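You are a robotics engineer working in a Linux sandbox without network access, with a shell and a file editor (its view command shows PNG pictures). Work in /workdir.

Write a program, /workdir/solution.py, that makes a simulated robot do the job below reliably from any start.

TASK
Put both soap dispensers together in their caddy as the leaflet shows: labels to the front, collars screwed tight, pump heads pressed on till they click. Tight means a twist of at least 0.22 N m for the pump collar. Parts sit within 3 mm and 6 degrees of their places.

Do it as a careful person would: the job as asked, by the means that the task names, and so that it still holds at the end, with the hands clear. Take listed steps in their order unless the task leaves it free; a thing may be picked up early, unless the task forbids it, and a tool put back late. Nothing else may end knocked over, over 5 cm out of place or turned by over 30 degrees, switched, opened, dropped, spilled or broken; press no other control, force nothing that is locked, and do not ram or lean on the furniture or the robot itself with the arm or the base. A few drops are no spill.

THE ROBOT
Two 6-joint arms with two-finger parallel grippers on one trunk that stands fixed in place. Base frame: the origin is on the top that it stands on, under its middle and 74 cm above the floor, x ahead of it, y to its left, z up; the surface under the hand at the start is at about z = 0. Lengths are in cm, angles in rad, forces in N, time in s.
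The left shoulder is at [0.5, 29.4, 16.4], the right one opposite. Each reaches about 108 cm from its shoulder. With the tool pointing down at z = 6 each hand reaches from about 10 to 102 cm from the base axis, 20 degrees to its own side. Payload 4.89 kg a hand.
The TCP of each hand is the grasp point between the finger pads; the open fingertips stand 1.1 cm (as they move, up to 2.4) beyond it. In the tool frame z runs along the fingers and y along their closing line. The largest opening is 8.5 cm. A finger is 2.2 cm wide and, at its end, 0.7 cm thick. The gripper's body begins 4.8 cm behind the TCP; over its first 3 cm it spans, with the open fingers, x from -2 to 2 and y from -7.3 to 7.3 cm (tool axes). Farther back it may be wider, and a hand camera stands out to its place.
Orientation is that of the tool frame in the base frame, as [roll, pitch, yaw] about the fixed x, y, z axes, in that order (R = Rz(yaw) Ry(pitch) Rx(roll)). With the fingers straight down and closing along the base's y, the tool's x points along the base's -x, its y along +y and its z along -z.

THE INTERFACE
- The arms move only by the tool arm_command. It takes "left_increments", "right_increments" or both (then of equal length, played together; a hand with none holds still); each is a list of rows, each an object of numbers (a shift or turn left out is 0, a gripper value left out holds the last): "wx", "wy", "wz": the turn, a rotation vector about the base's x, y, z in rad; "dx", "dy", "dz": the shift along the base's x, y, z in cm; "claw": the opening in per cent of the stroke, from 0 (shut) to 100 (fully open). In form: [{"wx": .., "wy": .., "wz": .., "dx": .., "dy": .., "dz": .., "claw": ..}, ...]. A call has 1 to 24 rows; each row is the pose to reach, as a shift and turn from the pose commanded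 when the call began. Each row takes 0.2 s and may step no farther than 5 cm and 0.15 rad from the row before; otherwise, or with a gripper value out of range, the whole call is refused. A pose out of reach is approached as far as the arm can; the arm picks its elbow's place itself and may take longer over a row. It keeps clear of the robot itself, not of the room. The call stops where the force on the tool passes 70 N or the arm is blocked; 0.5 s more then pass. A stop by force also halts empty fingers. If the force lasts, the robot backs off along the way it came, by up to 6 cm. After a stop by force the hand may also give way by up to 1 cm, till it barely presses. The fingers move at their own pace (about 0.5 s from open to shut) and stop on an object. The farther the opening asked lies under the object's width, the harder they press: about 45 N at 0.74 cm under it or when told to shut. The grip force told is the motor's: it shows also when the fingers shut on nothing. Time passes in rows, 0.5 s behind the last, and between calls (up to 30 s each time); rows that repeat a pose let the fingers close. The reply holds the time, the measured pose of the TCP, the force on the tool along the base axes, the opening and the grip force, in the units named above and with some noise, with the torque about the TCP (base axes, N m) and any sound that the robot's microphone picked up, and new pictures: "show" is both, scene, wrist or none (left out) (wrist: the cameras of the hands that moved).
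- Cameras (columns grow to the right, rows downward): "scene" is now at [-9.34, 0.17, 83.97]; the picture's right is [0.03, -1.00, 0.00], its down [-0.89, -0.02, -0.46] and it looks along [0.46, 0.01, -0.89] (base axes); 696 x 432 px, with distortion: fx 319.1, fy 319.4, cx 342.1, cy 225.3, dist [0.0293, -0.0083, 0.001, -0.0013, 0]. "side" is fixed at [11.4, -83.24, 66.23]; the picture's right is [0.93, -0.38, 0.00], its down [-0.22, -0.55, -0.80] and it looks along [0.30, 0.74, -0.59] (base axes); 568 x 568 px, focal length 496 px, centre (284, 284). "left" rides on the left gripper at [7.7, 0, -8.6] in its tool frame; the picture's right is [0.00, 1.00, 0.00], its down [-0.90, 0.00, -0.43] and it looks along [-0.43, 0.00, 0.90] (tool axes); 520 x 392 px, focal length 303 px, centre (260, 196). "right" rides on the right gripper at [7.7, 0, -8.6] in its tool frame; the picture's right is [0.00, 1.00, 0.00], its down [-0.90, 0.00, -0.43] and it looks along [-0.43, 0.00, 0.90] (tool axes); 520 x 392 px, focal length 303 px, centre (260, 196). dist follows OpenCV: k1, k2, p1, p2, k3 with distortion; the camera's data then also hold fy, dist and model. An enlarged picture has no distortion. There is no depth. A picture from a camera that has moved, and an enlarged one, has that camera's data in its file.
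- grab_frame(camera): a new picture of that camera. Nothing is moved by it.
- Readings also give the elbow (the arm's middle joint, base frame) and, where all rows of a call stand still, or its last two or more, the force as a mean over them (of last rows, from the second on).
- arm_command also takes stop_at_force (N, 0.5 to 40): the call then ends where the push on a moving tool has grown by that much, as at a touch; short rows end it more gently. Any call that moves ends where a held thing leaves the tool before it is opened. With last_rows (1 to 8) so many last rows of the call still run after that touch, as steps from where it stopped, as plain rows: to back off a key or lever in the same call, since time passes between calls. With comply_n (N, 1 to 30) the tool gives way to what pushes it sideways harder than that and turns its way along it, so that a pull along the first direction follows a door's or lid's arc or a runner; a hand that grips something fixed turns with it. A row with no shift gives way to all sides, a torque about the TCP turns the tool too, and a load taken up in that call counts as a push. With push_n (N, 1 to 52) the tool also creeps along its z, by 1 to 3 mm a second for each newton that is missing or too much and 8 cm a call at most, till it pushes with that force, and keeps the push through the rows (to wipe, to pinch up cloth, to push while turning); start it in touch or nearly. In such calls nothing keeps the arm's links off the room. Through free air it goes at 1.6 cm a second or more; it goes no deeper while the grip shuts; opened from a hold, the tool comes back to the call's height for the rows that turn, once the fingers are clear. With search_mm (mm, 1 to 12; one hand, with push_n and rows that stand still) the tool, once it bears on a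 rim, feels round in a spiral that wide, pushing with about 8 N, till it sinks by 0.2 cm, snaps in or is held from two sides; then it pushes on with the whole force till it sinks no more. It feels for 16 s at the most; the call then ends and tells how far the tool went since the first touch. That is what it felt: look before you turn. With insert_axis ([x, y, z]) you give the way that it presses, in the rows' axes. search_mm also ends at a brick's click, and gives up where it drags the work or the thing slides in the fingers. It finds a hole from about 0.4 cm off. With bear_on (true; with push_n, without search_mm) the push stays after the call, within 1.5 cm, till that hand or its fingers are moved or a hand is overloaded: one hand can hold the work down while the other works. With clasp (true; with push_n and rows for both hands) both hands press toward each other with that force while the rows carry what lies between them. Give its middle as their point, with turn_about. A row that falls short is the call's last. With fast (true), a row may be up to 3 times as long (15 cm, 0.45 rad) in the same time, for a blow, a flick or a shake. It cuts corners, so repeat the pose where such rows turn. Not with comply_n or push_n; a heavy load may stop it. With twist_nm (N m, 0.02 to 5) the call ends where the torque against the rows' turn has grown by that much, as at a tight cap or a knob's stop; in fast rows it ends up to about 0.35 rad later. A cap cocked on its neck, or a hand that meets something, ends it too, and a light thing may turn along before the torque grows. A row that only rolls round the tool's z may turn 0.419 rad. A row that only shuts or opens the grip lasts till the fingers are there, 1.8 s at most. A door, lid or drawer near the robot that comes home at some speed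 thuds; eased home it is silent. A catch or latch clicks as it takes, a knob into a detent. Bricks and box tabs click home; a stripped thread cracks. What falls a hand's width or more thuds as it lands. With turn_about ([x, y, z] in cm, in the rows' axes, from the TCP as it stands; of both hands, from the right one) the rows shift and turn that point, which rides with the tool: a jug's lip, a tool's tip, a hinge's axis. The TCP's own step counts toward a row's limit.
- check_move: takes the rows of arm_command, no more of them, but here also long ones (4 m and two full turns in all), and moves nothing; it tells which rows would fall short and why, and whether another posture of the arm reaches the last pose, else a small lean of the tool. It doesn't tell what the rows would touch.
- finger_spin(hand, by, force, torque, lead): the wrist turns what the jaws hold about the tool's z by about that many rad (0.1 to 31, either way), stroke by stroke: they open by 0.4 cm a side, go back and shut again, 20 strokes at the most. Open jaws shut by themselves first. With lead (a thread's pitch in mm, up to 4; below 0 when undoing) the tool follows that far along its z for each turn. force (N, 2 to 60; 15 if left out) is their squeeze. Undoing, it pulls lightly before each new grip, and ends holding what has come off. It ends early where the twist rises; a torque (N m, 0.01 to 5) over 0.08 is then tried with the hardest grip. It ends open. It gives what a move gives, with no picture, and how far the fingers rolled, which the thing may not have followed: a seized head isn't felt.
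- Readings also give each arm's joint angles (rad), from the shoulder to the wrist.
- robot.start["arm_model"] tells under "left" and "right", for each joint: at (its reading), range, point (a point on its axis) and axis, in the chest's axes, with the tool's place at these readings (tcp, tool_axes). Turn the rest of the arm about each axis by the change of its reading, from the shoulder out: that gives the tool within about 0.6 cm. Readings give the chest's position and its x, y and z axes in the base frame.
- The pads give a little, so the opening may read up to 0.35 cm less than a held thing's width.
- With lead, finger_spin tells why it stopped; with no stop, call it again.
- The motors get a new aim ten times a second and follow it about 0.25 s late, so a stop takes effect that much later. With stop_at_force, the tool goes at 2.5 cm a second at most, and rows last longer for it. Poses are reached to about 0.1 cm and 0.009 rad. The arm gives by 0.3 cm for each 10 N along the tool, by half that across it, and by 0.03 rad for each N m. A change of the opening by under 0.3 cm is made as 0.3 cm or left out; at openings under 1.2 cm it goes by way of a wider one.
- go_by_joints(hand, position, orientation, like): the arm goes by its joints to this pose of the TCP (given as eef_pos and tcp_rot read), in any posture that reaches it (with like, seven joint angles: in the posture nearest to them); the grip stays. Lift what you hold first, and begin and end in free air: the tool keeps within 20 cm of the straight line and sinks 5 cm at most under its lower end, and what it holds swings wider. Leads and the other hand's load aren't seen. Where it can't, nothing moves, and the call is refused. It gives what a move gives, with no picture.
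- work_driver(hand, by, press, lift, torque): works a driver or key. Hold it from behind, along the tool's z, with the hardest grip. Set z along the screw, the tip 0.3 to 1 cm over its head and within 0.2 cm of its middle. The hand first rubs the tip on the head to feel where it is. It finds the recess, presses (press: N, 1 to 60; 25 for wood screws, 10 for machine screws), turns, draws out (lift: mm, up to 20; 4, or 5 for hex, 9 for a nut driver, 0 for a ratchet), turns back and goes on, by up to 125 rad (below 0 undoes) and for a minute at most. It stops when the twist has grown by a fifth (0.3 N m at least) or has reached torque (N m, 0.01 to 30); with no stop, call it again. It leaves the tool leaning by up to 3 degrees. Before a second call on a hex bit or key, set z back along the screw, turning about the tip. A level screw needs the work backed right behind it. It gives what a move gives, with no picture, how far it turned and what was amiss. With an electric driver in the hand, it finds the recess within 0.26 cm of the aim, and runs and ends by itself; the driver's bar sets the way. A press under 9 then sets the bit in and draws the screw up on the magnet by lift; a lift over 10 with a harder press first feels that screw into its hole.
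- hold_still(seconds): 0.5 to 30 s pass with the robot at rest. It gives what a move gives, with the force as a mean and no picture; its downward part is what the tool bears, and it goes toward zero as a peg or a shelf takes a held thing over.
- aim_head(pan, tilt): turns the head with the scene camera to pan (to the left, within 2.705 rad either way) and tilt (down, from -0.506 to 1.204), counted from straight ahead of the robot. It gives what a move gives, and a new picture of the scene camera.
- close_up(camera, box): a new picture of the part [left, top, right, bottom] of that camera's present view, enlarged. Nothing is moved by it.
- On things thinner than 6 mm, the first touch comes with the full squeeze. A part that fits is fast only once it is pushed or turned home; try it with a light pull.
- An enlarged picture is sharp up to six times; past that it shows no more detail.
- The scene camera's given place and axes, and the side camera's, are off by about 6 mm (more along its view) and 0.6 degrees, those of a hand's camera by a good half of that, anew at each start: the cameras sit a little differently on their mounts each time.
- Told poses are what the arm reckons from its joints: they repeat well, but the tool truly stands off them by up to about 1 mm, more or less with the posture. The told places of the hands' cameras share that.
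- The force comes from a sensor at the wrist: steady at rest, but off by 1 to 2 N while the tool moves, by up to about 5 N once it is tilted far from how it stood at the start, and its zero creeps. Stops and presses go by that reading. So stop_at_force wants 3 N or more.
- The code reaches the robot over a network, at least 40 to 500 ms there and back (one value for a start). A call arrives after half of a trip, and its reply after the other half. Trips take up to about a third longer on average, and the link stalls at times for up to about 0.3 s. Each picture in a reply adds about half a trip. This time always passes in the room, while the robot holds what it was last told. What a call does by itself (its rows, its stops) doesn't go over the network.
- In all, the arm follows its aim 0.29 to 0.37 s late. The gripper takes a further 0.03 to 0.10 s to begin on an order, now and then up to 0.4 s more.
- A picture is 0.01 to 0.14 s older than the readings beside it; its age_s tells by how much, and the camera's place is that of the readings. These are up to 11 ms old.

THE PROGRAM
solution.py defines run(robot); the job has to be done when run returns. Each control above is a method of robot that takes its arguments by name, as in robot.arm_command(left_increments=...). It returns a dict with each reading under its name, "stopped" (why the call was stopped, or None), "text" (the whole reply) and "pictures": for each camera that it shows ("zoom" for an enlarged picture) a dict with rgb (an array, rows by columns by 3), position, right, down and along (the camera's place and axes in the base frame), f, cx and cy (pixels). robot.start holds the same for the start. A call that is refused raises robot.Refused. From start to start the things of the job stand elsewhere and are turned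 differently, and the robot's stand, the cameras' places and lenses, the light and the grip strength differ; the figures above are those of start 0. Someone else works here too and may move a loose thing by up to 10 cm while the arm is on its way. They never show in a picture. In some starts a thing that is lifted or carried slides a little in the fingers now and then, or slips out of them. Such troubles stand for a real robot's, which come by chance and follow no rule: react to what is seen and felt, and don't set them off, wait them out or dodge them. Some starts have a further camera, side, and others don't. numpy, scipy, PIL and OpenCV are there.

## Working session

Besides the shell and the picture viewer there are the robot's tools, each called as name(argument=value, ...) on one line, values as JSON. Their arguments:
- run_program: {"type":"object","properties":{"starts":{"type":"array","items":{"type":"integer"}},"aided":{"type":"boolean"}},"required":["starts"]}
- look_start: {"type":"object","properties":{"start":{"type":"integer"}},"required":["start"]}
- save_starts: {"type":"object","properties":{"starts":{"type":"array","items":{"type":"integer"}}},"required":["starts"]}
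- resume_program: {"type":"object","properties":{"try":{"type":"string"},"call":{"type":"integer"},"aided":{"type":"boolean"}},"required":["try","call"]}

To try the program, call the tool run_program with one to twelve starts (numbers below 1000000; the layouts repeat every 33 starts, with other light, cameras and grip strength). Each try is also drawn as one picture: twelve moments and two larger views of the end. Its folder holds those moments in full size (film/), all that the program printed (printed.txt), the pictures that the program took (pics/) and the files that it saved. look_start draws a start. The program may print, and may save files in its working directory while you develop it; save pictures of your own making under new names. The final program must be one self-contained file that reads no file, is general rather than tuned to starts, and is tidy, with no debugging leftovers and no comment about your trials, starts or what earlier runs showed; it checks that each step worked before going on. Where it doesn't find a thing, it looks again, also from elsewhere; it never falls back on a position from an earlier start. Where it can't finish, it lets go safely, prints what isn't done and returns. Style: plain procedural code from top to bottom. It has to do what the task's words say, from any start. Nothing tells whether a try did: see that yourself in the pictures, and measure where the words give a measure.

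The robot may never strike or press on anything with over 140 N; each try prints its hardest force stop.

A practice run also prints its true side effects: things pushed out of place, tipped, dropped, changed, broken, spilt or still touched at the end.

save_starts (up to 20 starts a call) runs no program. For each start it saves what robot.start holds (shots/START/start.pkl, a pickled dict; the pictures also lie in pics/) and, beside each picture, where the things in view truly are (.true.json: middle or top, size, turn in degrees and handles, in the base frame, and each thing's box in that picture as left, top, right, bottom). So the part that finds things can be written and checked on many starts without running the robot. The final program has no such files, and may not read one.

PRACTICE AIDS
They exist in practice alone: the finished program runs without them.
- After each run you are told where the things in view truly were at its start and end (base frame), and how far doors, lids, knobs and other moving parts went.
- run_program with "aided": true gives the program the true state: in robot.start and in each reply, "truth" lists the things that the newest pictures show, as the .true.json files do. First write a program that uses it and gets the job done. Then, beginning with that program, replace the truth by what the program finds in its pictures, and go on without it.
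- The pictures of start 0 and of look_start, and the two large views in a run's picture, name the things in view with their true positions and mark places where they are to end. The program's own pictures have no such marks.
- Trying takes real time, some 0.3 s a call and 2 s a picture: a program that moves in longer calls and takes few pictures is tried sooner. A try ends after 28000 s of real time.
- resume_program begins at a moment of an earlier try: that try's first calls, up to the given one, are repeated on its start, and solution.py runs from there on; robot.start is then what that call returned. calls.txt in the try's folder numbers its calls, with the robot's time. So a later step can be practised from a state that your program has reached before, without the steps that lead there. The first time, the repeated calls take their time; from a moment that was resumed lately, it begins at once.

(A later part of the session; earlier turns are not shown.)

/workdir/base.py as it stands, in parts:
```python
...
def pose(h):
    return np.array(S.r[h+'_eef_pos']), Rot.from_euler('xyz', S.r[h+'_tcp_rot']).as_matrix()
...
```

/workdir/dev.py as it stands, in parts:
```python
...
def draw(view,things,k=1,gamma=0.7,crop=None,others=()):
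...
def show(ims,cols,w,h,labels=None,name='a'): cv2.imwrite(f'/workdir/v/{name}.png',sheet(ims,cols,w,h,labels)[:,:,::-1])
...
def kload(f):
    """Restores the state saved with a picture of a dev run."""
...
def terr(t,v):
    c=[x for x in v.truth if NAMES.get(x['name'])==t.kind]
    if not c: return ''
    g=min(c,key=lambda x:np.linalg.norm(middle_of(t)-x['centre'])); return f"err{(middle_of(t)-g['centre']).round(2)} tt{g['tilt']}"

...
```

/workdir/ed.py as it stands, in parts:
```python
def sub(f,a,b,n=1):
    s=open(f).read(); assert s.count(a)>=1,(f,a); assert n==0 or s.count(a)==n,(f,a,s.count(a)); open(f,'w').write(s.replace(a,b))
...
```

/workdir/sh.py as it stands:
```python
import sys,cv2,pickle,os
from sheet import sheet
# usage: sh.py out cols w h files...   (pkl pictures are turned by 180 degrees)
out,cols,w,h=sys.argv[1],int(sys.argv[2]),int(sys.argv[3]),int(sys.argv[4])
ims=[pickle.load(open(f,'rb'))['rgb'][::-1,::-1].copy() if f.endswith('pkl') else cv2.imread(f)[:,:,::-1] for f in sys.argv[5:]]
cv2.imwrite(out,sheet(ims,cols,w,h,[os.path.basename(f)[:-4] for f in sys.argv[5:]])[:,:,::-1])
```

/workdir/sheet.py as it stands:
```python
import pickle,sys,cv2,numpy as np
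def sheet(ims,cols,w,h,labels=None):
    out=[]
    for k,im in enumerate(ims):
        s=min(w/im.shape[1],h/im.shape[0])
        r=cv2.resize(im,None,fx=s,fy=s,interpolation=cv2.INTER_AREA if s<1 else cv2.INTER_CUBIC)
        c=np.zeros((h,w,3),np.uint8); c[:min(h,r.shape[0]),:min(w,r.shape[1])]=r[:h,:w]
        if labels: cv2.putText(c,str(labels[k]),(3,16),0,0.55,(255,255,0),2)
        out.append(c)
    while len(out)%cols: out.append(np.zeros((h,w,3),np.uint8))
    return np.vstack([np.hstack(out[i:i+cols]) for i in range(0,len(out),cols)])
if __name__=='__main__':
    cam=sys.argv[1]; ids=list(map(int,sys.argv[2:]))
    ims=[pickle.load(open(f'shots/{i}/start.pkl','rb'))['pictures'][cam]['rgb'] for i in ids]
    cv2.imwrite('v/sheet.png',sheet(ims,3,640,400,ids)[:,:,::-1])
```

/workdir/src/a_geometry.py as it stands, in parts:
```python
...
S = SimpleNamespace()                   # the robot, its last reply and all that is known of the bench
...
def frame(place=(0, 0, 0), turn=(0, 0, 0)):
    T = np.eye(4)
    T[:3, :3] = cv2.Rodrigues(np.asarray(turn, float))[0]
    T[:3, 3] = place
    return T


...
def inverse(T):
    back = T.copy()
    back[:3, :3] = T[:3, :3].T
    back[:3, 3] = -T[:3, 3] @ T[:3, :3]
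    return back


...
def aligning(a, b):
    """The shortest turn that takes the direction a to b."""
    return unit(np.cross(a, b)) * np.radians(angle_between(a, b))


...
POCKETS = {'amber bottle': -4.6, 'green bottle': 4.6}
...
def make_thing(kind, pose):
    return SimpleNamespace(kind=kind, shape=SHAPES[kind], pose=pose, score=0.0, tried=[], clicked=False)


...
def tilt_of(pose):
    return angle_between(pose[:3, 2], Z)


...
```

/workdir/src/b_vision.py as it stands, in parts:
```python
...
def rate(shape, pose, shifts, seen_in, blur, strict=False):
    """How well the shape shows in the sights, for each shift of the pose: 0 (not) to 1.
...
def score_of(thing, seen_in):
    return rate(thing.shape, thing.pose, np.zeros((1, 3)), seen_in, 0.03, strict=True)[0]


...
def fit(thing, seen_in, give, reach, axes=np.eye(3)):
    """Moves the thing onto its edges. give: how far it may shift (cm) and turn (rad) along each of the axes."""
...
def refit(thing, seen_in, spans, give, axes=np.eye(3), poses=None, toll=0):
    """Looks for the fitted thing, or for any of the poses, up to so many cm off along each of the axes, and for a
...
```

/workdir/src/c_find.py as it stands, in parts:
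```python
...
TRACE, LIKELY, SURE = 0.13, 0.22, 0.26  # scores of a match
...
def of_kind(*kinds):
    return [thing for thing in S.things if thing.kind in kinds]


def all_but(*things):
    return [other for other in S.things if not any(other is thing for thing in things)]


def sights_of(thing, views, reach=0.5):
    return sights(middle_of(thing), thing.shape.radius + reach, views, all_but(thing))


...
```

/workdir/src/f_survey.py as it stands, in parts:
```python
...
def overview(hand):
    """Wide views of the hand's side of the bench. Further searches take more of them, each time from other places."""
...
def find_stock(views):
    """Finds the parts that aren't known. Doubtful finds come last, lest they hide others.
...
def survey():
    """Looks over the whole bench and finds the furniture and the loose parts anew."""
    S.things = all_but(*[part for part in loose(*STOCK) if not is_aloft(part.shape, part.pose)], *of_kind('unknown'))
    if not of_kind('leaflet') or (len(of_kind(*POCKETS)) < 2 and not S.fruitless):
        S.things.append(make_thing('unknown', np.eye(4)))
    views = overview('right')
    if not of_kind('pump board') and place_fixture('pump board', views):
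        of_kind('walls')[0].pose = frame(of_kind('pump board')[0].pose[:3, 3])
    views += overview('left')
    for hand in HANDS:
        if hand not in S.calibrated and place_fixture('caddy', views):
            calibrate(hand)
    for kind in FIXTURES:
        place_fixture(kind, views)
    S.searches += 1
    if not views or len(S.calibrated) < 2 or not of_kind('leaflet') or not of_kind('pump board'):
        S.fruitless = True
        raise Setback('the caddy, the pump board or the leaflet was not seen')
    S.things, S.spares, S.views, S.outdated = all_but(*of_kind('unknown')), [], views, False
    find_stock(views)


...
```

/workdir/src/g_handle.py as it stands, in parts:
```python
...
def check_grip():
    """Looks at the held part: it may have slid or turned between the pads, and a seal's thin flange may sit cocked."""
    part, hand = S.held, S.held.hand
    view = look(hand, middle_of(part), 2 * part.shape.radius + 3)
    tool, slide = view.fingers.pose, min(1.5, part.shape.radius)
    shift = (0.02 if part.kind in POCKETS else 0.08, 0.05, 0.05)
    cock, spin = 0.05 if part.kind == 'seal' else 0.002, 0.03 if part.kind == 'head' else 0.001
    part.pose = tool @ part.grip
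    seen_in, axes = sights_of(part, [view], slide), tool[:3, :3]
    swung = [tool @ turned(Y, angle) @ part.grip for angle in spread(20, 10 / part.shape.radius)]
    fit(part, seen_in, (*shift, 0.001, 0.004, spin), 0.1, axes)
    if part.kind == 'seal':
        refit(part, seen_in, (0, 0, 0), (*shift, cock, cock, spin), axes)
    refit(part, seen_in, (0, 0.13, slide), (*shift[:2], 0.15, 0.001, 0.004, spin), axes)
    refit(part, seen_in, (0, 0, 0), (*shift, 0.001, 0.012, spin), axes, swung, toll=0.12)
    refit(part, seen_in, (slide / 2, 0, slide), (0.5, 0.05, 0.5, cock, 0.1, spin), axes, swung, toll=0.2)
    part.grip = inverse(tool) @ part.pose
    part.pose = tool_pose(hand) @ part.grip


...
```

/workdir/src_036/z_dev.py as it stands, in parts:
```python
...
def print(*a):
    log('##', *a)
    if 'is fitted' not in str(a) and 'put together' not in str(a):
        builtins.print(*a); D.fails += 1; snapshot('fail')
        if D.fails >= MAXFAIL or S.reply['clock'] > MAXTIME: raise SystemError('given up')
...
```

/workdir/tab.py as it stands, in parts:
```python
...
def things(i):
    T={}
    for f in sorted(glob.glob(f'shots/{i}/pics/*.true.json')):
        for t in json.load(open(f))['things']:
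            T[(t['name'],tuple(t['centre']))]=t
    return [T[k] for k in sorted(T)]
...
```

```bash
cd /workdir; cat dev.py; cat t_sv.py; cat src/b_vision.py
```

```text
import glob,pickle,time,sys,os
for _f in sorted(glob.glob('/workdir/src/[a-y]_*.py')): exec(compile(open(_f).read(),_f,'exec'))
from sheet import sheet
np.set_printoptions(precision=3,suppress=True,linewidth=200)
M0=frame((7.7,0,-8.6),(0,-0.4446,0))@turned(Z,90)
def reset():
    S.mount={h:M0 for h in HANDS}; S.correction={h:np.eye(4) for h in HANDS}; S.things=[]; S.outdated=False
def load(d,pat):
    out=[]
    for f in sorted(glob.glob(f'{d}/{pat}.pkl')):
        p=pickle.load(open(f,'rb')); v=make_view(p['hand'],p,p['gap']); v.rgb=p['rgb']; v.name=os.path.basename(f)[:-4]; v.truth=p.get('truth'); out.append(v)
    return out
NAMES={'soap caddy':'caddy','hand soap bottle':'amber bottle','dish soap bottle':'green bottle','neck seal':'seal','pump insert':'insert','pump collar':'collar','stem sleeve':'sleeve','pump head':'head','linen basket':'basket','leaflet':'leaflet','bottle board':'bottle board','pump board':'pump board'}
def from_truth(t):
    k=NAMES.get(t['name'])
    if k is None: return None
    T=turned(Z,t['yaw']-90); T[:3,3]=t['centre']-T[:3,:3]@SHAPES[k].middle
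    if k in('caddy','leaflet','basket','bottle board','pump board'): T[2,3]=0
    elif not t['tilt']: T[2,3]=t['foot_top_z'][0]
    th=make_thing(k,T); th.tilt=t['tilt']; th.centre=np.array(t['centre']); return th
def truth(d): return [from_truth(t) for t in pickle.load(open(d+'/truth.p','rb')).values()]
def draw(view,things,k=1,gamma=0.7,crop=None,others=()):
    im=cv2.resize((255*(view.rgb/255.)**gamma).astype('u1'),None,fx=k,fy=k,interpolation=cv2.INTER_CUBIC)
    for t in things:
        if t is None: continue
        e=outline(t.shape,t.pose,eye_pose(view)[:3,3],planes_in([view.fingers,*others]),200); P=apply(t.pose,e.point); O=getattr(e,'outward',P)
        for (u,v),o in zip((project(view,P)+.5)*k-.5,O):
            if 0<=u<im.shape[1]-1 and 0<=v<im.shape[0]-1: im[int(round(v)),int(round(u))]=(0,255,0) if o.any() else (255,0,255); im[int(round(v)),int(round(u))+1 if u<im.shape[1]-2 else 0]=im[int(round(v)),int(round(u))]
    if crop is not None:
        c=(project(view,crop[0])+.5)*k; r=int(crop[1]*pixels_per_cm(view,crop[0])*k/2); im=cv2.getRectSubPix(im,(2*r,2*r),(float(round(c[0]))-.5,float(round(c[1]))-.5))
    return im[::-1,::-1].copy()
def show(ims,cols,w,h,labels=None,name='a'): cv2.imwrite(f'/workdir/v/{name}.png',sheet(ims,cols,w,h,labels)[:,:,::-1])
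DIRS=sorted(glob.glob('/workdir/runs/013_start*'))
def calib(d):
    reset(); f=d+'/corr.p'
    if os.path.exists(f): S.correction=pickle.load(open(f,'rb'))

def fixtures(d):
    S.things=[make_thing(k,T) for k,T in pickle.load(open(d+'/fix.p','rb'))]+[make_thing('arm base',frame((6,y,0))) for y in (42,-42)]+[make_thing('mast',np.eye(4))]
def err(t,T):
    g=min((x for x in T if x and (x.kind==t.kind or 1)),key=lambda x:np.linalg.norm(x.centre-middle_of(t))); return g,middle_of(t)-g.centre

def kload(f):
    """Restores the state saved with a picture of a dev run."""
    p=pickle.load(open(f,'rb')); p['rgb']=cv2.imdecode(p['jpg'],-1); S.mount,S.correction=p['mount'],p['correction']; S.things=[]; S.held=None; S.stacks={k:{} for k in POCKETS}; S.outdated=False
    for k,P,sc,fitted,held in p['things']:
        if k not in SHAPES: continue
        t=make_thing(k,P); t.score=sc; S.things.append(t)
        if held: S.held=t
    v=make_view(p['hand'],p,p['gap']); v.rgb=p['rgb']; v.truth=p['truth']; v.why=p['why']; v.name=os.path.basename(f)[:-4]
    return v
def terr(t,v):
    c=[x for x in v.truth if NAMES.get(x['name'])==t.kind]
    if not c: return ''
    g=min(c,key=lambda x:np.linalg.norm(middle_of(t)-x['centre'])); return f"err{(middle_of(t)-g['centre']).round(2)} tt{g['tilt']}"

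def stload(f):
    saved=pickle.load(open(f,'rb')); start=saved.pop('start'); last=saved.pop('last',None); vars(S).update(saved); S.robot=SimpleNamespace(start=start); S.reply=last; S.views=[]
    for t in S.things+S.spares: t.shape=SHAPES[t.kind]
    S.arms={h:make_arm(h) for h in HANDS}
import sys; sys.path.insert(0,'/workdir')
from sv import *
for name,views,truth,allt in surveys(*sys.argv[1:]):
    out=[]; t0=time.process_time(); S.spares=[]; S.refuted=[]; before=list(S.things); counts={k:n-len(of_kind(k)) for k,n in STOCK.items()}
    find_stock(views)
    for kind,count in counts.items():
        found=[t for t in of_kind(kind) if not any(t is b for b in before)]; sp=[t for t in S.spares if t.kind==kind][:1]
        tr=[t for t in truth if NAMES[t['name']]==kind]; n=0; o=''
        for i,f in enumerate(found+sp):
            e=[np.linalg.norm(middle_of(f)-t['centre']) for t in tr]; o+='s'*(i>=len(found))
            if e and min(e)<1.2:
                t=tr[np.argmin(e)]; n+=i<len(found); dt=abs(tilt_of(f.pose)-(t['tilt'] or 0)); dt=min(dt,abs(180-dt)) if kind=='sleeve' else dt
                o+=f"{f.score*100:2.0f}"+(f"(e{min(e):.1f} dt{dt:.0f})" if min(e)>0.35 or dt>8 else '')+' '
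            else: o+=f"F{f.score*100:2.0f} "
        if count: out.append(f"{kind[:2]}{'' if n==count else '!!'} {o}")
    print(f'{name:15s}','| '.join(out),f'{time.process_time()-t0:.0f}s',flush=True)

# ---------------------------------------------------------------- pictures

def camera_pose(picture):
    return frame_from_axes(picture['position'], [picture['right'], picture['down'], picture['along']])


def make_view(hand, picture, gap):
    """A picture with its colour and edge maps. Edges are kept as doubled-angle vectors."""
    smooth = cv2.GaussianBlur(picture['rgb'].astype('f4'), (0, 0), 1.0)
    level = cv2.GaussianBlur(smooth, (0, 0), 4) + 10
    gx, gy = (cv2.Sobel(smooth, -1, *order, scale=1 / 8) / level for order in ((1, 0), (0, 1)))
    edges = np.dstack([(gx * gx - gy * gy).sum(2), (2 * gx * gy).sum(2)])
    r, g, b = np.moveaxis(np.log(smooth + 6), 2, 0)
    told = camera_pose(picture)
    fingers = SimpleNamespace(shape=gripper_shape(round(gap, 1)), pose=told @ inverse(S.mount[hand]))
    return SimpleNamespace(hand=hand, told=told, f=picture['f'], centre=np.array([picture['cx'], picture['cy']]) - 0.5,
                           size=np.array(smooth.shape[1::-1]), colour=np.dstack([(r + g + b) / 3, r - g, g - b]),
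                           edges=edges, fingers=fingers, maps={})


def eye_pose(view):
    return view.told @ S.correction[view.hand]


def project(view, points):
    local = apply(inverse(eye_pose(view)), points)
    return local[..., :2] / np.maximum(local[..., 2:], 0.1) * view.f + view.centre


def pixels_per_cm(view, point):
    return view.f / max(apply(inverse(eye_pose(view)), point)[2], 1.0)


def in_picture(view, pixels, border=3):
    inside = (pixels > border) & (pixels < view.size - 1 - border)
    return inside[..., 0] & inside[..., 1]


def sample(image, pixels):
    """The image's values at a two-dimensional array of pixels."""
    return cv2.remap(image, np.ascontiguousarray(pixels, 'f4'), None, cv2.INTER_LINEAR, borderMode=cv2.BORDER_REPLICATE)


def saturated(power):
    return power / (power + 0.04 ** 2)


def across(edges, normals):
    """How strongly the sampled edge vectors run across the normals."""
    x, y = normals[..., 0], normals[..., 1]
    return edges[..., 0] * (x * x - y * y) + edges[..., 1] * 2 * x * y


def blurred_edges(view, blur):
    """Edges thinned to lines, then spread so that a clear one gives about 1 within the blur (pixels)."""
    if 'thin' not in view.maps:
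        power = np.linalg.norm(view.edges, axis=2)
        angle = np.arctan2(view.edges[..., 1], view.edges[..., 0]) / 2
        here, step = np.dstack(np.meshgrid(*map(np.arange, view.size))), np.dstack([np.cos(angle), np.sin(angle)])
        crest = (power >= sample(power, here + step)) & (power > sample(power, here - step))
        view.maps['thin'] = view.edges * (crest * saturated(power) / (power + 1e-12))[..., None]
    blur = 1.3 ** round(np.log(max(blur, 0.8)) / np.log(1.3))
    if blur not in view.maps:
        view.maps[blur] = cv2.GaussianBlur(view.maps['thin'], (0, 0), blur) * np.float32(2.5 * blur)
    return view.maps[blur]


def cover(view, things, margin=4):
    """A mask that is 0 where the fingers or the things are in the picture and 1 elsewhere."""
    mask = np.ones(view.size[::-1], 'f4')
    for thing in (view.fingers, *things):
        for points in thing.shape.solids:
            corners = project(view, apply(thing.pose, points)).clip(-9000, 9000).astype('i4')
            cv2.fillConvexPoly(mask, cv2.convexHull(corners), 0)
    mask[[0, -1]] = mask[:, [0, -1]] = 0
    return cv2.erode(mask, np.ones((2 * margin + 1,) * 2, 'u1'))


# ---------------------------------------------------------------- matching shapes to pictures

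def sights(middle, radius, views, others):
    """The views that take in a ball at that place, each with the solids that may hide some of it."""
    found, solids = [], planes_in(others)
    for view in views:
        if in_picture(view, project(view, middle), -radius * pixels_per_cm(view, middle)):
            around = solids + planes_in([view.fingers])
            near = screened(middle[None], eye_pose(view)[:3, 3], around, radius)[0]
            found.append((view, list(itertools.compress(around, near))))
    return found


def support(shape, pose, shifts, view, edge, blur):
    """For each shift of the pose and each point of the edge: its pixel, and how well edges and colour bear it out."""
    back = inverse(eye_pose(view))
    to_eye = back @ pose
    local = (apply(to_eye, edge.point) + (shifts @ back[:3, :3].T)[:, None]).astype('f4')
    rays = local[..., :2] / np.maximum(local[..., 2:], 1)
    pixels = rays * np.float32(view.f) + view.centre.astype('f4')
    along = (edge.tangent @ to_eye[:3, :3].T).astype('f4')
    normals = (along[:, :2] - rays * along[:, 2:])[..., ::-1] * np.float32([1, -1])
    scale = pixels_per_cm(view, apply(pose, shape.middle))
    value = (across(sample(blurred_edges(view, blur * scale), pixels), normals) / (normals ** 2).sum(2)).clip(0, 1)
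    rim, tint = edge.outward.any(1), shape.tint_aloft if is_aloft(shape, pose) else shape.tint
    if tint.any() and rim.any():
        out = (edge.outward[rim] @ to_eye[:3, :3].T).astype('f4')
        out = (out[:, :2] - rays[:, rim] * out[:, 2:]) * np.float32(max(1.5, (blur + 0.03 * shape.radius) * scale))
        contrast = (sample(view.colour, pixels[:, rim] - out) - sample(view.colour, pixels[:, rim] + out)) @ tint
        value[:, rim] = (value[:, rim] + contrast.max(2).clip(-1, 1)) / 2
    return pixels, value


def rate(shape, pose, shifts, seen_in, blur, strict=False):
    """How well the shape shows in the sights, for each shift of the pose: 0 (not) to 1.
    strict: the weaker half of the silhouette counts as much as all the rest."""
    total, weight, most = np.zeros(len(shifts)), np.zeros(len(shifts)), 0
    for view, screens in seen_in:
        edge = outline(shape, pose, eye_pose(view)[:3, 3], screens, 72, is_aloft(shape, pose))
        if len(edge.point) > 3:
            pixels, value = support(shape, pose, shifts, view, edge, blur)
            inside, scale = in_picture(view, pixels), pixels_per_cm(view, apply(pose, shape.middle))
            rim = np.sort(value[0, inside[0] & edge.outward.any(1)])
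            if strict and len(rim) > 3:
                value = (value + rim[:len(rim) // 2].mean()) / 2
            total += (value * inside).mean(1) * edge.share * scale
            weight += inside.mean(1) * edge.share * scale
            most = max(most, scale)
    return total / (weight + 0.25 * most + 1e-9)


def likeliest(shape, poses, shifts, seen_in, blur):
    """The best rating among all the poses with all the shifts, and the pose that has it."""
    scores = np.array([rate(shape, pose, shifts, seen_in, blur) for pose in poses])
    which, shift = np.unravel_index(scores.argmax(), scores.shape)
    return scores.max(), frame(shifts[shift]) @ poses[which]


def score_of(thing, seen_in):
    return rate(thing.shape, thing.pose, np.zeros((1, 3)), seen_in, 0.03, strict=True)[0]


def outlines(thing, seen_in):
    edges = [(view, outline(thing.shape, thing.pose, eye_pose(view)[:3, 3], screens, 130, faint=True))
             for view, screens in seen_in]
    return [(view, edge) for view, edge in edges if len(edge.point) > 3]


def measure(thing, view, edge, reach):
    """For each edge point: the point, the gradient of its pixel offset by its place, the offset to the nearest edge
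    in the picture, and a weight."""
    pose = eye_pose(view)
    to_eye = inverse(pose) @ thing.pose
    local, along = apply(to_eye, edge.point), edge.tangent @ to_eye[:3, :3].T
    depth = np.maximum(local[:, 2:], 1)
    rays, scale = local[:, :2] / depth, view.f / depth
    pixels, along = rays * view.f + view.centre, (along[:, :2] - rays * along[:, 2:]) * scale
    span = edge.length * np.hypot(*along.T) * in_picture(view, pixels)
    along = unit(along)
    normals = along[:, ::-1] * (1, -1)
    sigma = max(1.2, reach * scale.mean())
    steps = spread(2.5 * sigma + 1.5, 1)
    line = (pixels[:, None] + steps[:, None] * normals[:, None]).astype('f4')
    edges = sum(sample(view.edges, line + (k * along[:, None]).astype('f4')) for k in (-1.5, 0, 1.5)) / 3
    strength = np.sqrt(np.maximum(across(edges, normals[:, None]), 0))
    before, at, after = strength[:, :-2], strength[:, 1:-1], strength[:, 2:]
    merit = ((at >= before) & (at > after)) * saturated(at ** 2) * np.exp(-0.5 * (steps[1:-1] / sigma) ** 2)
    best = np.arange(len(local)), merit.argmax(1)
    before, at, after = before[best], at[best], after[best]
    between = ((after - before) / (2 * np.maximum(2 * at - before - after, 1e-9))).clip(-1, 1)
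    offsets = steps[1:-1][best[1]] + between * (steps[1] - steps[0])
    slopes = (np.c_[normals, -(normals * rays).sum(1)] * scale) @ pose[:3, :3].T
    return apply(thing.pose, edge.point), slopes, offsets, merit[best] * span / (span.sum() / 40 + 6) / sigma ** 2


def fit(thing, seen_in, give, reach, axes=np.eye(3)):
    """Moves the thing onto its edges. give: how far it may shift (cm) and turn (rad) along each of the axes."""
    prior, moved = np.diag(1 / np.square(give)), np.zeros(6)
    for steps in ((1, 0.7, 0.5), (0.35, 0.25, 0.15), (0.08, 0, 0)):
        edges = outlines(thing, seen_in)
        for step in steps:
            pivot = middle_of(thing)
            normal, pull = prior.copy(), -prior @ moved
            for view, edge in edges:
                points, slopes, offsets, weights = measure(thing, view, edge, step * reach)
                J = np.hstack([slopes @ axes, np.cross(points - pivot, slopes) @ axes])
                normal += J.T * weights @ J
                pull += J.T * weights @ offsets
            change = np.linalg.solve(normal, pull)
            moved += change
            thing.pose = nudged(thing.pose, axes @ change[:3], axes @ change[3:], pivot)
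    thing.score = score_of(thing, seen_in)
    return thing.score


def refit(thing, seen_in, spans, give, axes=np.eye(3), poses=None, toll=0):
    """Looks for the fitted thing, or for any of the poses, up to so many cm off along each of the axes, and for a
    head's nozzle to either side. Moves the thing if it shows clearly better there, and by the toll more for each cm."""
    step = min(0.25, 0.12 * thing.shape.radius)
    poses = poses or [thing.pose @ turned(Z, spin) for spin in (spread(24, 3) if thing.kind == 'head' else [0])]
    shifts = grid(*[spread(span, step) for span in spans]) @ axes.T
    rival = make_thing(thing.kind, likeliest(thing.shape, poses, shifts, seen_in, 0.5 * step)[1])
    fit(rival, seen_in, give, step, axes)
    if rival.score > thing.score + 0.06 + toll * np.linalg.norm(middle_of(rival) - middle_of(thing)):
        thing.pose, thing.score = rival.pose, rival.score
    return thing.score


def fit_mount(hand, caddy, seen_in):
    """Finds how the camera sits on the hand, together with the caddy's place, from views at several wrist angles."""
    caddy.score = 0
    refit(caddy, seen_in[:1], (2, 2, 0), (1, 1, 0.003, 0.0005, 0.0005, 0.1))
    shifts = grid(spread(1.6, 0.2), spread(1.6, 0.2), [0])
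    offsets = shifts @ eye_pose(seen_in[0][0])[:3, :3]
    best = np.argmax(sum(rate(caddy.shape, caddy.pose, shifts - offsets @ eye_pose(sight[0])[:3, :3].T, [sight], 0.15)
                         for sight in seen_in))
    caddy.pose, S.correction[hand] = frame(shifts[best]) @ caddy.pose, S.correction[hand] @ frame(offsets[best])
    prior = np.diag(1 / np.square([1, 1, 0.02, 0.001, 0.001, 0.1] + [0.4, 0.4, 0.6] + [0.005] * 3))
    moved = np.zeros(12)
    for step in np.r_[0.3 * 0.75 ** np.arange(9), 0, 0, 0]:
        pivot = middle_of(caddy)
        normal, pull = prior.copy(), -prior @ moved
        for view, edge in outlines(caddy, seen_in):
            points, slopes, offsets, weights = measure(caddy, view, edge, step)
            R, eye = eye_pose(view)[:3, :3], eye_pose(view)[:3, 3]
            J = np.hstack([slopes, np.cross(points - pivot, slopes), -slopes @ R, -np.cross(points - eye, slopes) @ R])
            normal += J.T * weights @ J
            pull += J.T * weights @ offsets
        change = np.linalg.solve(normal, pull)
        moved += change
        caddy.pose = nudged(caddy.pose, change[:3], change[3:6], pivot)
        S.correction[hand] = S.correction[hand] @ frame(change[6:9], change[9:])
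    return [score_of(caddy, [sight]) for sight in seen_in]
```

```bash
cd /workdir; cat src/c_find.py
```

```text
# ---------------------------------------------------------------- finding things

FREE = (1, 1, 1, 0.3, 0.3, 0.3)
TIPPING = (1, 1, 0.003, 0.04, 0.04, 0.1)
LEVEL = (1, 1, 0.003, 0.0005, 0.0005, 0.3)
TRACE, LIKELY, SURE = 0.13, 0.22, 0.26  # scores of a match
BOARDS = ('bottle board', 'pump board')
# Where to look for each piece of furniture: the ranges of x and y, and how many degrees it may be turned.
FIXTURES = {'caddy': ((18, 48), (-25, 35), 50),
            'pump board': ((22, 48), (-42, 12), 20),
            'bottle board': ((22, 48), (10, 56), 25),
            'leaflet': ((44, 70), (-20, 32), 20),
            'basket': ((24, 48), (-70, -26), 12)}


def of_kind(*kinds):
    return [thing for thing in S.things if thing.kind in kinds]


def all_but(*things):
    return [other for other in S.things if not any(other is thing for thing in things)]


def sights_of(thing, views, reach=0.5):
    return sights(middle_of(thing), thing.shape.radius + reach, views, all_but(thing))


def depth_in(thing, points):
    """The points' distances from the thing, at the least; below 0 inside it."""
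    local = apply(inverse(thing.pose), points)
    return np.min([(local @ planes[:, :3].T + planes[:, 3]).max(1) for planes in thing.shape.planes], axis=0)


def ground_under(place):
    """The height of what a thing at that place would lie on."""
    for caddy, y in itertools.product(of_kind('caddy'), POCKETS.values()):
        if np.abs(apply(inverse(caddy.pose), place)[:2] - (0, y)).max() < 2.2:
            return CADDY_FLOOR
    for kinds, top in ((['caddy'], CADDY_TOP), (BOARDS, BOARD_TOP)):
        if any(depth_in(thing, [(*place[:2], top - 0.5)])[0] < 0 for thing in of_kind(*kinds)):
            return top
    return 0.0


def grounds_near(place, reach):
    return set(map(ground_under, place + grid((-reach, reach), (-reach, reach), [0])))


def resting(shape, turn, place, ground, seen_in=()):
    """The pose with that turn and its lowest point on the ground.
    Its core is over the place, or in line with it as it is seen."""
    pose = turn.copy()
    pose[:3, 3] = 0
    pose[2, 3] = ground - apply(pose, shape.corners)[:, 2].min()
    ray = sum([unit(eye_pose(view)[:3, 3] - place) for view, _ in seen_in], 0.01 * Z)
    offset = place - apply(pose, shape.core)
    pose[:2, 3] = (offset - ray / ray[2] * offset[2])[:2]
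    return pose


def find_fixture(kind, views, others):
    """Searches the bench for a piece of furniture that faces the robot."""
    shape, (x_range, y_range, yaw_reach) = SHAPES[kind], FIXTURES[kind]
    centre = np.array([np.mean(x_range), np.mean(y_range), 0])
    places = grid(np.arange(*x_range), np.arange(*y_range), [0])
    for other in others:
        places = places[depth_in(other, places + 0.5 * Z) > np.abs(shape.corners[:, :2]).max(0).min() - 3]
    shifts = places - centre
    masks, found = [cover(view, []) for view in views], []
    for yaw in 180 + spread(yaw_reach, 70 / shape.radius):
        pose = frame(centre) @ turned(Z, yaw)
        edge = outline(shape, pose, centre + (-20, 0, 200), [], 60)
        total, weight = np.zeros(len(shifts)), 15
        for view, mask in zip(views, masks):
            pixels, value = support(shape, pose, shifts, view, edge, 0.6)
            shown = sample(mask, pixels)
            total, weight = total + (value * shown).sum(1), weight + shown.sum(1)
        found.append(((total / weight).max(), frame(shifts[(total / weight).argmax()]) @ pose))
    things = [make_thing(kind, pose) for _, pose in sorted(found, key=lambda entry: -entry[0])[:3]]
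    return max(things, key=lambda thing: fit(thing, sights(middle_of(thing), shape.radius, views, others), LEVEL, 0.8))


def blobs(kind, views, count):
    """The places where the kind's colour stands out most from its surroundings on nearly all sides."""
    shape, step = SHAPES[kind], 0.3
    xs, ys = np.arange(2, 72, step), np.arange(-62, 74, step)
    size = 2.0 if kind in POCKETS else min(0.45 * shape.radius, 0.8)
    heights = (2.7, 5.7) if kind in POCKETS else np.add((0.3, 1.3), 0.5 * min(shape.core[2], 2))
    around = np.round(ring(0, 3.5 * size / step, sides=8)[:, :2]).astype(int)
    masks = [cover(view, [thing for thing in S.things if thing.kind not in (*BOARDS, 'walls')]) for view in views]
    found = []
    for z in heights:
        cells = grid(xs, ys, [z]).reshape(len(xs), len(ys), 3)
        total = weight = 0
        for view, mask in zip(views, masks):
            pixels = project(view, cells)
            seen = sample(mask, pixels)
            share = cv2.GaussianBlur(seen, (0, 0), size / step) + 1e-6
            tinted = sample(view.colour, pixels) @ shape.tint
            if kind in POCKETS:                 # labels and other things count as no less than wood
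                wood = np.median(view.colour[::8, ::8] @ shape.tint)
                tinted = cv2.morphologyEx(tinted.clip(wood), cv2.MORPH_CLOSE, np.ones((17, 17)))[..., None]
            value = np.atleast_3d(cv2.GaussianBlur(tinted * seen[..., None], (0, 0), size / step)) / share[..., None]
            known = np.where(share[..., None] > 0.3, value, -9)
            contrasts = np.sort([(value - np.roll(known, offset, (0, 1))).max(2) for offset in around], axis=0)
            share *= seen * (contrasts[3] < 5)
            total, weight = total + share * contrasts[min(int(shape.radius / 1.4), 3)], weight + share
        response = total / (weight + 0.3)
        peaks = (response == cv2.dilate(response, np.ones((int(3 * size / step) | 1,) * 2))) & (response > 0.05)
        found += zip(response[peaks], cells[peaks])
    places = []
    for _, place in sorted(found, key=lambda entry: -entry[0]):
        if all(np.hypot(*(place - other)[:2]) > 2 * size for other in places):
            places.append(place)
    return places[:count]


def attitudes(kind, tilt):
    """Turns in which a thing of that kind may lie at that tilt."""
    if tilt in (0, 180):
        spins = range(0, 90, 15) if kind in POCKETS else range(0, 360, 15) if kind == 'head' else [0]
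        return [turned(Z, spin) @ turned(Y, tilt) for spin in spins]
    rolls = (0, 30, 60) if kind in POCKETS else (76, -76) if kind == 'head' and tilt > 45 else [0]
    headings = range(0, 360, 10 if kind == 'insert' else 30 if tilt < 50 and kind != 'head' else 18)
    return [turned(Z, heading) @ turned(Y, tilt) @ turned(Z, roll) for heading in headings for roll in rolls]


def is_sunk(thing, ground):
    """Whether some of the thing that lies on that ground would be inside a piece of furniture."""
    furniture = [other for other in of_kind(*FIXTURES, 'arm base', 'mast')
                 if (other.kind, ground) != ('caddy', CADDY_FLOOR)]
    return any(depth_in(other, apply(thing.pose, thing.shape.corners)).min() < -0.35 for other in furniture)


def settle(thing, seen_in, reach):
    """Fits the thing freely. A pose in which it rests on the ground is the likelier, most of all if it lies flat."""
    fit(thing, seen_in, FREE, reach)
    if not seen_in or lowest_of(thing) > 5:
        return thing.score
    is_bottle, middle = thing.kind in POCKETS, core_of(thing)
    faces = (-Z, X, -X, Y, -Y) if is_bottle else (-Z, Z)
    down = min((thing.pose[:3, :3] @ face for face in faces), key=lambda normal: normal[2])
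    is_flat = angle_between(down, -Z) < (6 if is_bottle else 25)
    turns = [(frame(turn=aligning(down, -Z)) @ thing.pose, LEVEL, 1.0)] * bool(is_flat)
    is_blurred = thing.kind == 'sleeve' and max(pixels_per_cm(view, middle) for view, _ in seen_in) < 15
    turns += [] if is_bottle else [(thing.pose, TIPPING, 0.7 if is_flat or is_blurred else 0.9)]
    is_hanging = thing.kind == 'insert' and is_flat
    overhang = 0.4 if is_flat else 0.4 + 0.4 * thing.shape.radius
    grounds = (RACK_PLACES[0][2], 2.3) if is_hanging else grounds_near(middle, overhang)
    thing.score *= 0.88 if is_bottle else 0.5
    for (turn, give, trust), ground in itertools.product(turns, grounds):
        rival = make_thing(thing.kind, resting(thing.shape, turn, middle, ground, seen_in))
        if abs(core_of(rival) - middle)[2] < 2 and trust * fit(rival, seen_in, give, 0.5 * reach) > thing.score:
            if is_hanging or not is_sunk(rival, ground):
                thing.pose, thing.score = rival.pose, trust * rival.score
    return thing.score


def identify(kind, place, views, tilts, reach, others, ground=None):
    """The thing of that kind near the place that suits the views best."""
    shape, step = SHAPES[kind], min(0.7, 0.2 * SHAPES[kind].radius)
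    shifts, guesses = grid(spread(reach, step), spread(reach, step), [0]), []
    for level in [ground] if ground else grounds_near(place, min(reach, 1.2)):
        seen_in = sights(np.r_[place[:2], level + shape.middle[2]], shape.radius + reach, views, others)
        for tilt in tilts:
            poses = [resting(shape, turn, place, level, seen_in) for turn in attitudes(kind, tilt)]
            guesses.append((*likeliest(shape, poses, shifts, seen_in, step / 2), seen_in))
    best = max(score for score, _, _ in guesses)
    things = [(make_thing(kind, pose), seen_in) for score, pose, seen_in in guesses if score >= best - 0.25 * abs(best)]
    return max(things, key=lambda entry: settle(*entry, 0.7 * step))[0]


TILTS = {'amber bottle': (0, 18, 40, 62, 90), 'green bottle': (0, 18, 40, 62, 90), 'seal': (0, 45, 135, 180),
         'collar': (0, 30, 90, 180), 'sleeve': (0, 90), 'head': (0, 18, 69, 90, 180), 'insert': (90,)}


def rack_poses():
    return [board.pose @ frame(place) for board in of_kind('pump board') for place in RACK_PLACES]


def racked_insert(pose, views):
    """The insert at that place in the rack. Glare can hide it there, so it stays a guess even where nothing shows."""
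    insert = make_thing('insert', pose)
    if fit(insert, sights_of(insert, views), LEVEL, 0.2) <= TRACE:
        insert.pose, insert.score = pose, TRACE
    return insert


def find_parts(kind, views, count):
    """What may be parts of that kind, the clearest first. Tipped poses are tried where upright ones are too few."""
    reach = 4.2 if kind in POCKETS else 0.35 * SHAPES[kind].radius + 0.3
    racked = [racked_insert(pose, views) for pose in rack_poses() if kind == 'insert']
    if sum(insert.score > TRACE for insert in racked) >= count:
        return sorted(racked, key=lambda thing: -thing.score)
    places = blobs(kind, views, 2 if kind in POCKETS else 7)
    usual_tilts = TILTS[kind] if kind in POCKETS else TILTS[kind][:1]
    found = [identify(kind, place, views, usual_tilts, reach, S.things) for place in places]
    for i in np.argsort([-thing.score for thing in found]):
        if sum(thing.score > 0.3 for thing in found) < count and found[i].score < 0.3 and kind not in POCKETS:
            found[i] = identify(kind, places[i], views, TILTS[kind], reach, S.things)
    return sorted(racked + found, key=lambda thing: -thing.score)


def label_signs(bottle, views):
    """For the bottle's front, left, back and right: above 0 where the label shows, below 0 where the side is bare."""
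    signs = np.zeros(4)
    for side in range(4):
        label = make_thing('label', bottle.pose @ turned(Z, 90 * side))
        points = apply(label.pose, grid([2.7], spread(1.75, 0.9), 6 + spread(1.75, 0.9)))
        shifts = grid([0], spread(0.2, 0.1), spread(0.2, 0.1)) @ label.pose[:3, :3].T
        for view, screens in sights(middle_of(label), label.shape.radius, views, all_but(bottle)):
            eye = eye_pose(view)[:3, 3]
            slant = unit(eye - middle_of(label)) @ label.pose[:3, 0]
            shown = np.mean(in_picture(view, project(view, points)) & ~screened(points, eye, screens).any(1))
            if slant > 0.25 and shown > 0.6:
                score = rate(label.shape, label.pose, shifts, [(view, screens)], 0.05).max()
                signs[side] += (score - 0.38) * slant * pixels_per_cm(view, middle_of(label))
    return signs
```

```bash
cd /workdir; cat ed.py; python sh.py v/a.png 3 520 392 runs/037_start407/d/0088_grip* runs/037_start407/d/0116_grip* runs/037_start407/d/0122_grip* ; grep -h "^    grip" runs/03[3-7]_*/log.txt | awk '{for(i=1;i<=NF;i++) if($i ~ /^at\[/){print $(i-2), $(i-1)}}' | awk '$2<0.2' | sort | uniq -c
```

```text
def sub(f,a,b,n=1):
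    s=open(f).read(); assert s.count(a)>=1,(f,a); assert n==0 or s.count(a)==n,(f,a,s.count(a)); open(f,'w').write(s.replace(a,b))
def func(f,name,new):
    """replace a whole top-level function"""
    import re
    s=open(f).read(); m=re.search(r'^def '+name+r'\(.*?(?=\n\n\n|\n*\Z)',s,re.S|re.M); assert m,(f,name)
    open(f,'w').write(s[:m.start()]+new.strip('\n')+s[m.end():])
A,B,C,Dd,Ee,F,G,H,Zz=['/workdir/src/'+x for x in ('a_geometry.py','b_vision.py','c_find.py','d_arms.py','e_moves.py','f_survey.py','g_handle.py','h_steps.py','z_dev.py')]
      1 bottle 0.03
      1 bottle 0.09
      1 insert 0.14
      1 seal -0.02
      2 seal 0.02
      5 seal 0.05
      2 seal 0.06
      3 seal 0.07
      3 seal 0.08
      1 seal 0.09
      1 seal 0.10
      3 seal 0.11
      3 seal 0.12
      1 seal 0.15
      3 seal 0.16
      1 seal 0.17
      3 seal 0.18
      1 seal 0.19
```

View /workdir/v/a.png

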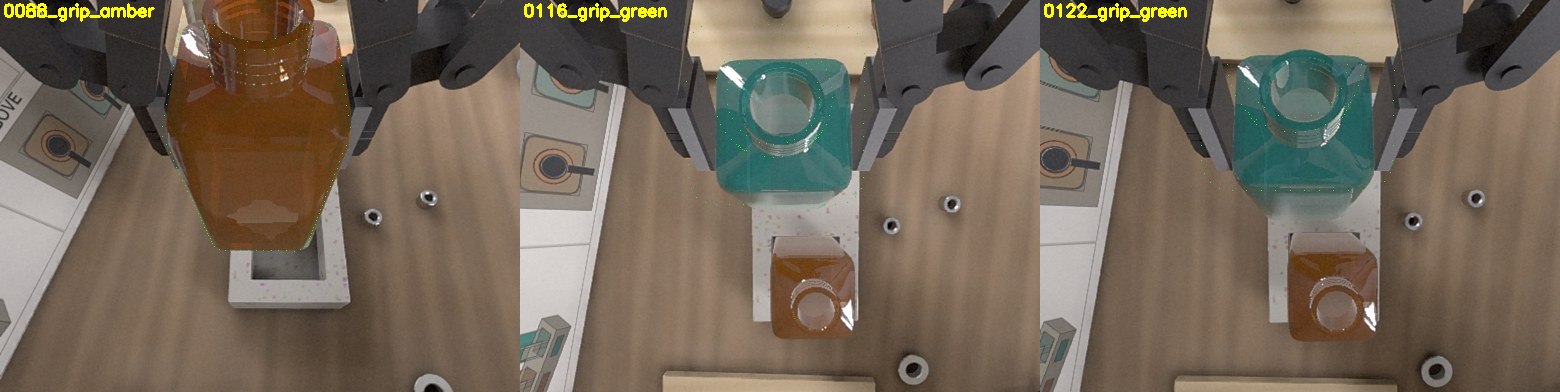

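```bash
cd /workdir; cp -r src src_037; python - <<'E'
from ed import *
sub(G,"""    refit(part, seen_in, (slide / 2, 0, slide), (0.5, 0.05, 0.5, cock, 0.1, spin), axes, swung, toll=0.2)
""","""    loosely = (0.5, 0.05, 0.5, cock, 0.1, spin)
    refit(part, seen_in, (slide / 2, 0, slide), loosely, axes, swung, toll=0.2)
    if part.kind in POCKETS and part.score < LIKELY:
        refit(part, seen_in, (slide, 0, slide), loosely, axes, [frame(-2.5 * Z) @ pose for pose in swung])
""")
sub(F,"""    if not of_kind('leaflet') or (len(of_kind(*POCKETS)) < 2 and not S.fruitless):
        S.things.append(make_thing('unknown', np.eye(4)))
    views = overview('right')
""","""    if not of_kind('leaflet') or (len(of_kind(*POCKETS)) < 2 and not S.fruitless):
        S.things.append(make_thing('unknown', np.eye(4)))
    S.views = views = overview('right')
""")
sub(F,"""    S.things, S.spares, S.views, S.outdated = all_but(*of_kind('unknown')), [], views, False
    find_stock(views)
""","""    S.things, S.spares, S.outdated = all_but(*of_kind('unknown')), [], False
    find_stock(views)
    for view in views:
        view.maps.clear()
""")
E
grep -n "S.views" src/[a-h]*.py
cat > t_g407.py <<'E'
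import sys; sys.path.insert(0,'/workdir')
from dev import *
import dev
ims=[]
for f,grip0 in (('0116',None),('0122',None)):
    v=kload(f'runs/037_start407/k/{f}.pkl'); p=S.held; p.hand='left'
    tool=v.fingers.pose
    if f=='0116': p.grip=inverse(tool)@p.pose
    else: p.grip=G0
    dev.look=lambda *a:v; dev.tool_pose=lambda h:tool
    t0=time.time(); check_grip(); G0=p.grip; print(p.score,terr(p,v),tilt_of(p.pose),time.time()-t0); ims.append(draw(v,[p],2))
show(ims,2,780,588)
E
OPENBLAS_NUM_THREADS=1 python t_g407.py
```

```text
src/f_survey.py:114:    S.views = views = overview('right')
src/g_handle.py:74:        sides = np.flatnonzero(np.abs(label_signs(part, S.views + views)) < 0.8) if is_bottle else []
src/h_steps.py:262:    S.spares, S.refuted, S.views, S.searches, S.outdated, S.fruitless = [], [], [], 0, True, False
0.32409301937383406 err[ 0.09 -0.58 -0.74] tt9 3.6171405742587854 0.6164231300354004
0.30390043257387844 err[-0.03 -0.91 -1.11] tt14 2.1055694237759353 0.3223299980163574
```

View /workdir/v/a.png

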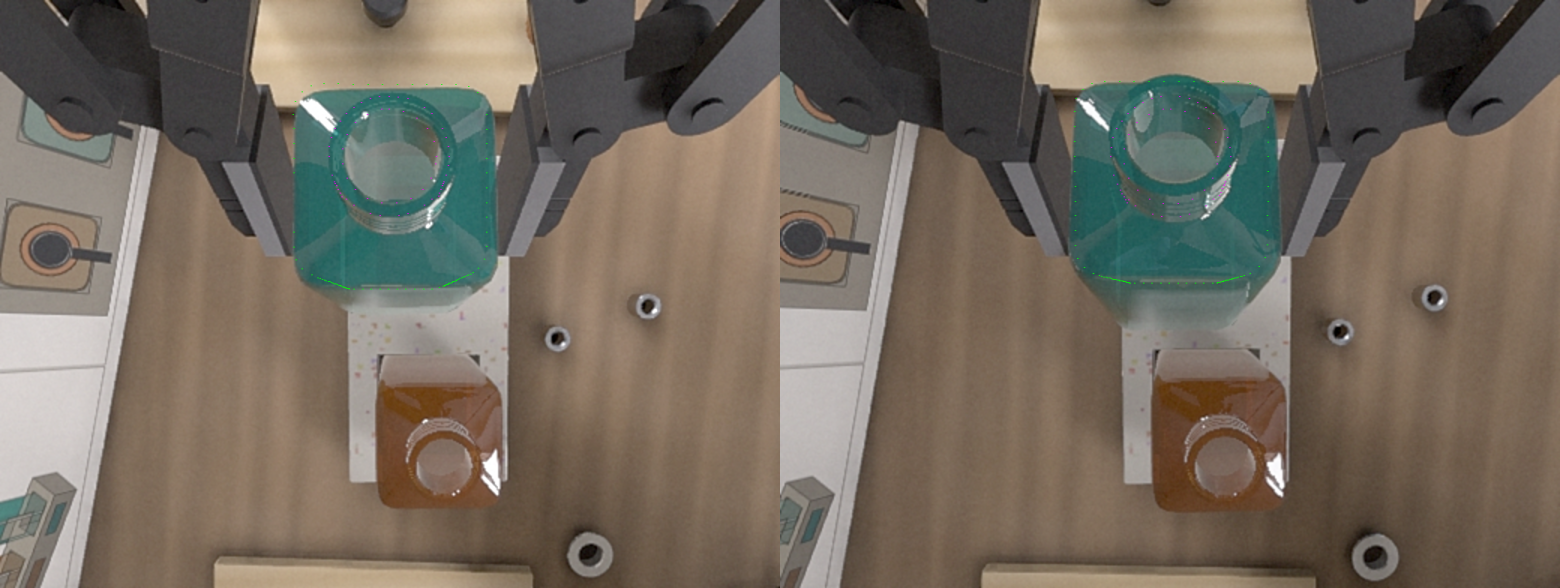

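```bash
cd /workdir; cat > t_g407b.py <<'E'
import sys; sys.path.insert(0,'/workdir')
from dev import *
import dev
ims=[]
for f in ('0116','0122'):
    v=kload(f'runs/037_start407/k/{f}.pkl'); p=S.held; p.hand='left'
    tool=v.fingers.pose; t=min([x for x in v.truth if x['name']=='dish soap bottle'],key=lambda x:0)
    base=p.pose.copy()
    for ang in (-14,-9,-5,0,5,9,14):
        P=frame(turn=tool[:3,1]*np.radians(ang))@frame(turn=aligning(base[:3,2],Z))@base; P[:3,3]=0; P[:3,3]=t['centre']-P[:3,:3]@p.shape.middle
        q=make_thing(p.kind,P); si=sights_of(p,[v],1.5); s0=score_of(q,si); r=rate(q.shape,q.pose,np.zeros((1,3)),si,0.125)[0]
        fit(q,si,(0.5,0.05,0.5,0.002,0.1,0.001),0.25,tool[:3,:3]); print(f,ang,round(s0,2),round(r,2),round(q.score,2),terr(q,v),round(tilt_of(q.pose),1))
E
OPENBLAS_NUM_THREADS=1 python t_g407b.py
```

```text
0116 -14 0.03 0.19 0.04 err[-0.05  0.12 -0.32] tt9 11.3
0116 -9 0.03 0.17 0.06 err[-0.04 -0.02 -0.2 ] tt9 8.0
0116 -5 0.04 0.16 0.11 err[-0.02 -0.26 -0.27] tt9 5.5
0116 0 0.1 0.26 0.1 err[-0.06  0.18 -0.18] tt9 3.4
0116 5 0.21 0.48 0.26 err[-0.07  0.01 -0.2 ] tt9 5.6
0116 9 0.26 0.56 0.33 err[-0.05 -0.1  -0.15] tt9 7.5
0116 14 0.16 0.33 0.27 err[-0.04  0.09 -0.05] tt9 12.1
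0122 -14 0.04 0.22 0.05 err[0.01 0.15 0.4 ] tt14 12.6
0122 -9 0.02 0.18 0.04 err[-0.04  0.06 -0.2 ] tt14 9.7
0122 -5 0.05 0.2 0.1 err[-0.06 -0.16 -0.2 ] tt14 6.2
0122 0 0.02 0.13 0.06 err[ 0.   -0.19 -0.06] tt14 2.5
0122 5 0.05 0.25 0.12 err[ 0.02 -0.18  0.15] tt14 4.7
0122 9 0.17 0.47 0.23 err[-0.04 -0.02  0.11] tt14 10.1
0122 14 0.23 0.56 0.36 err[-0.11 -0.04 -0.05] tt14 13.6
```

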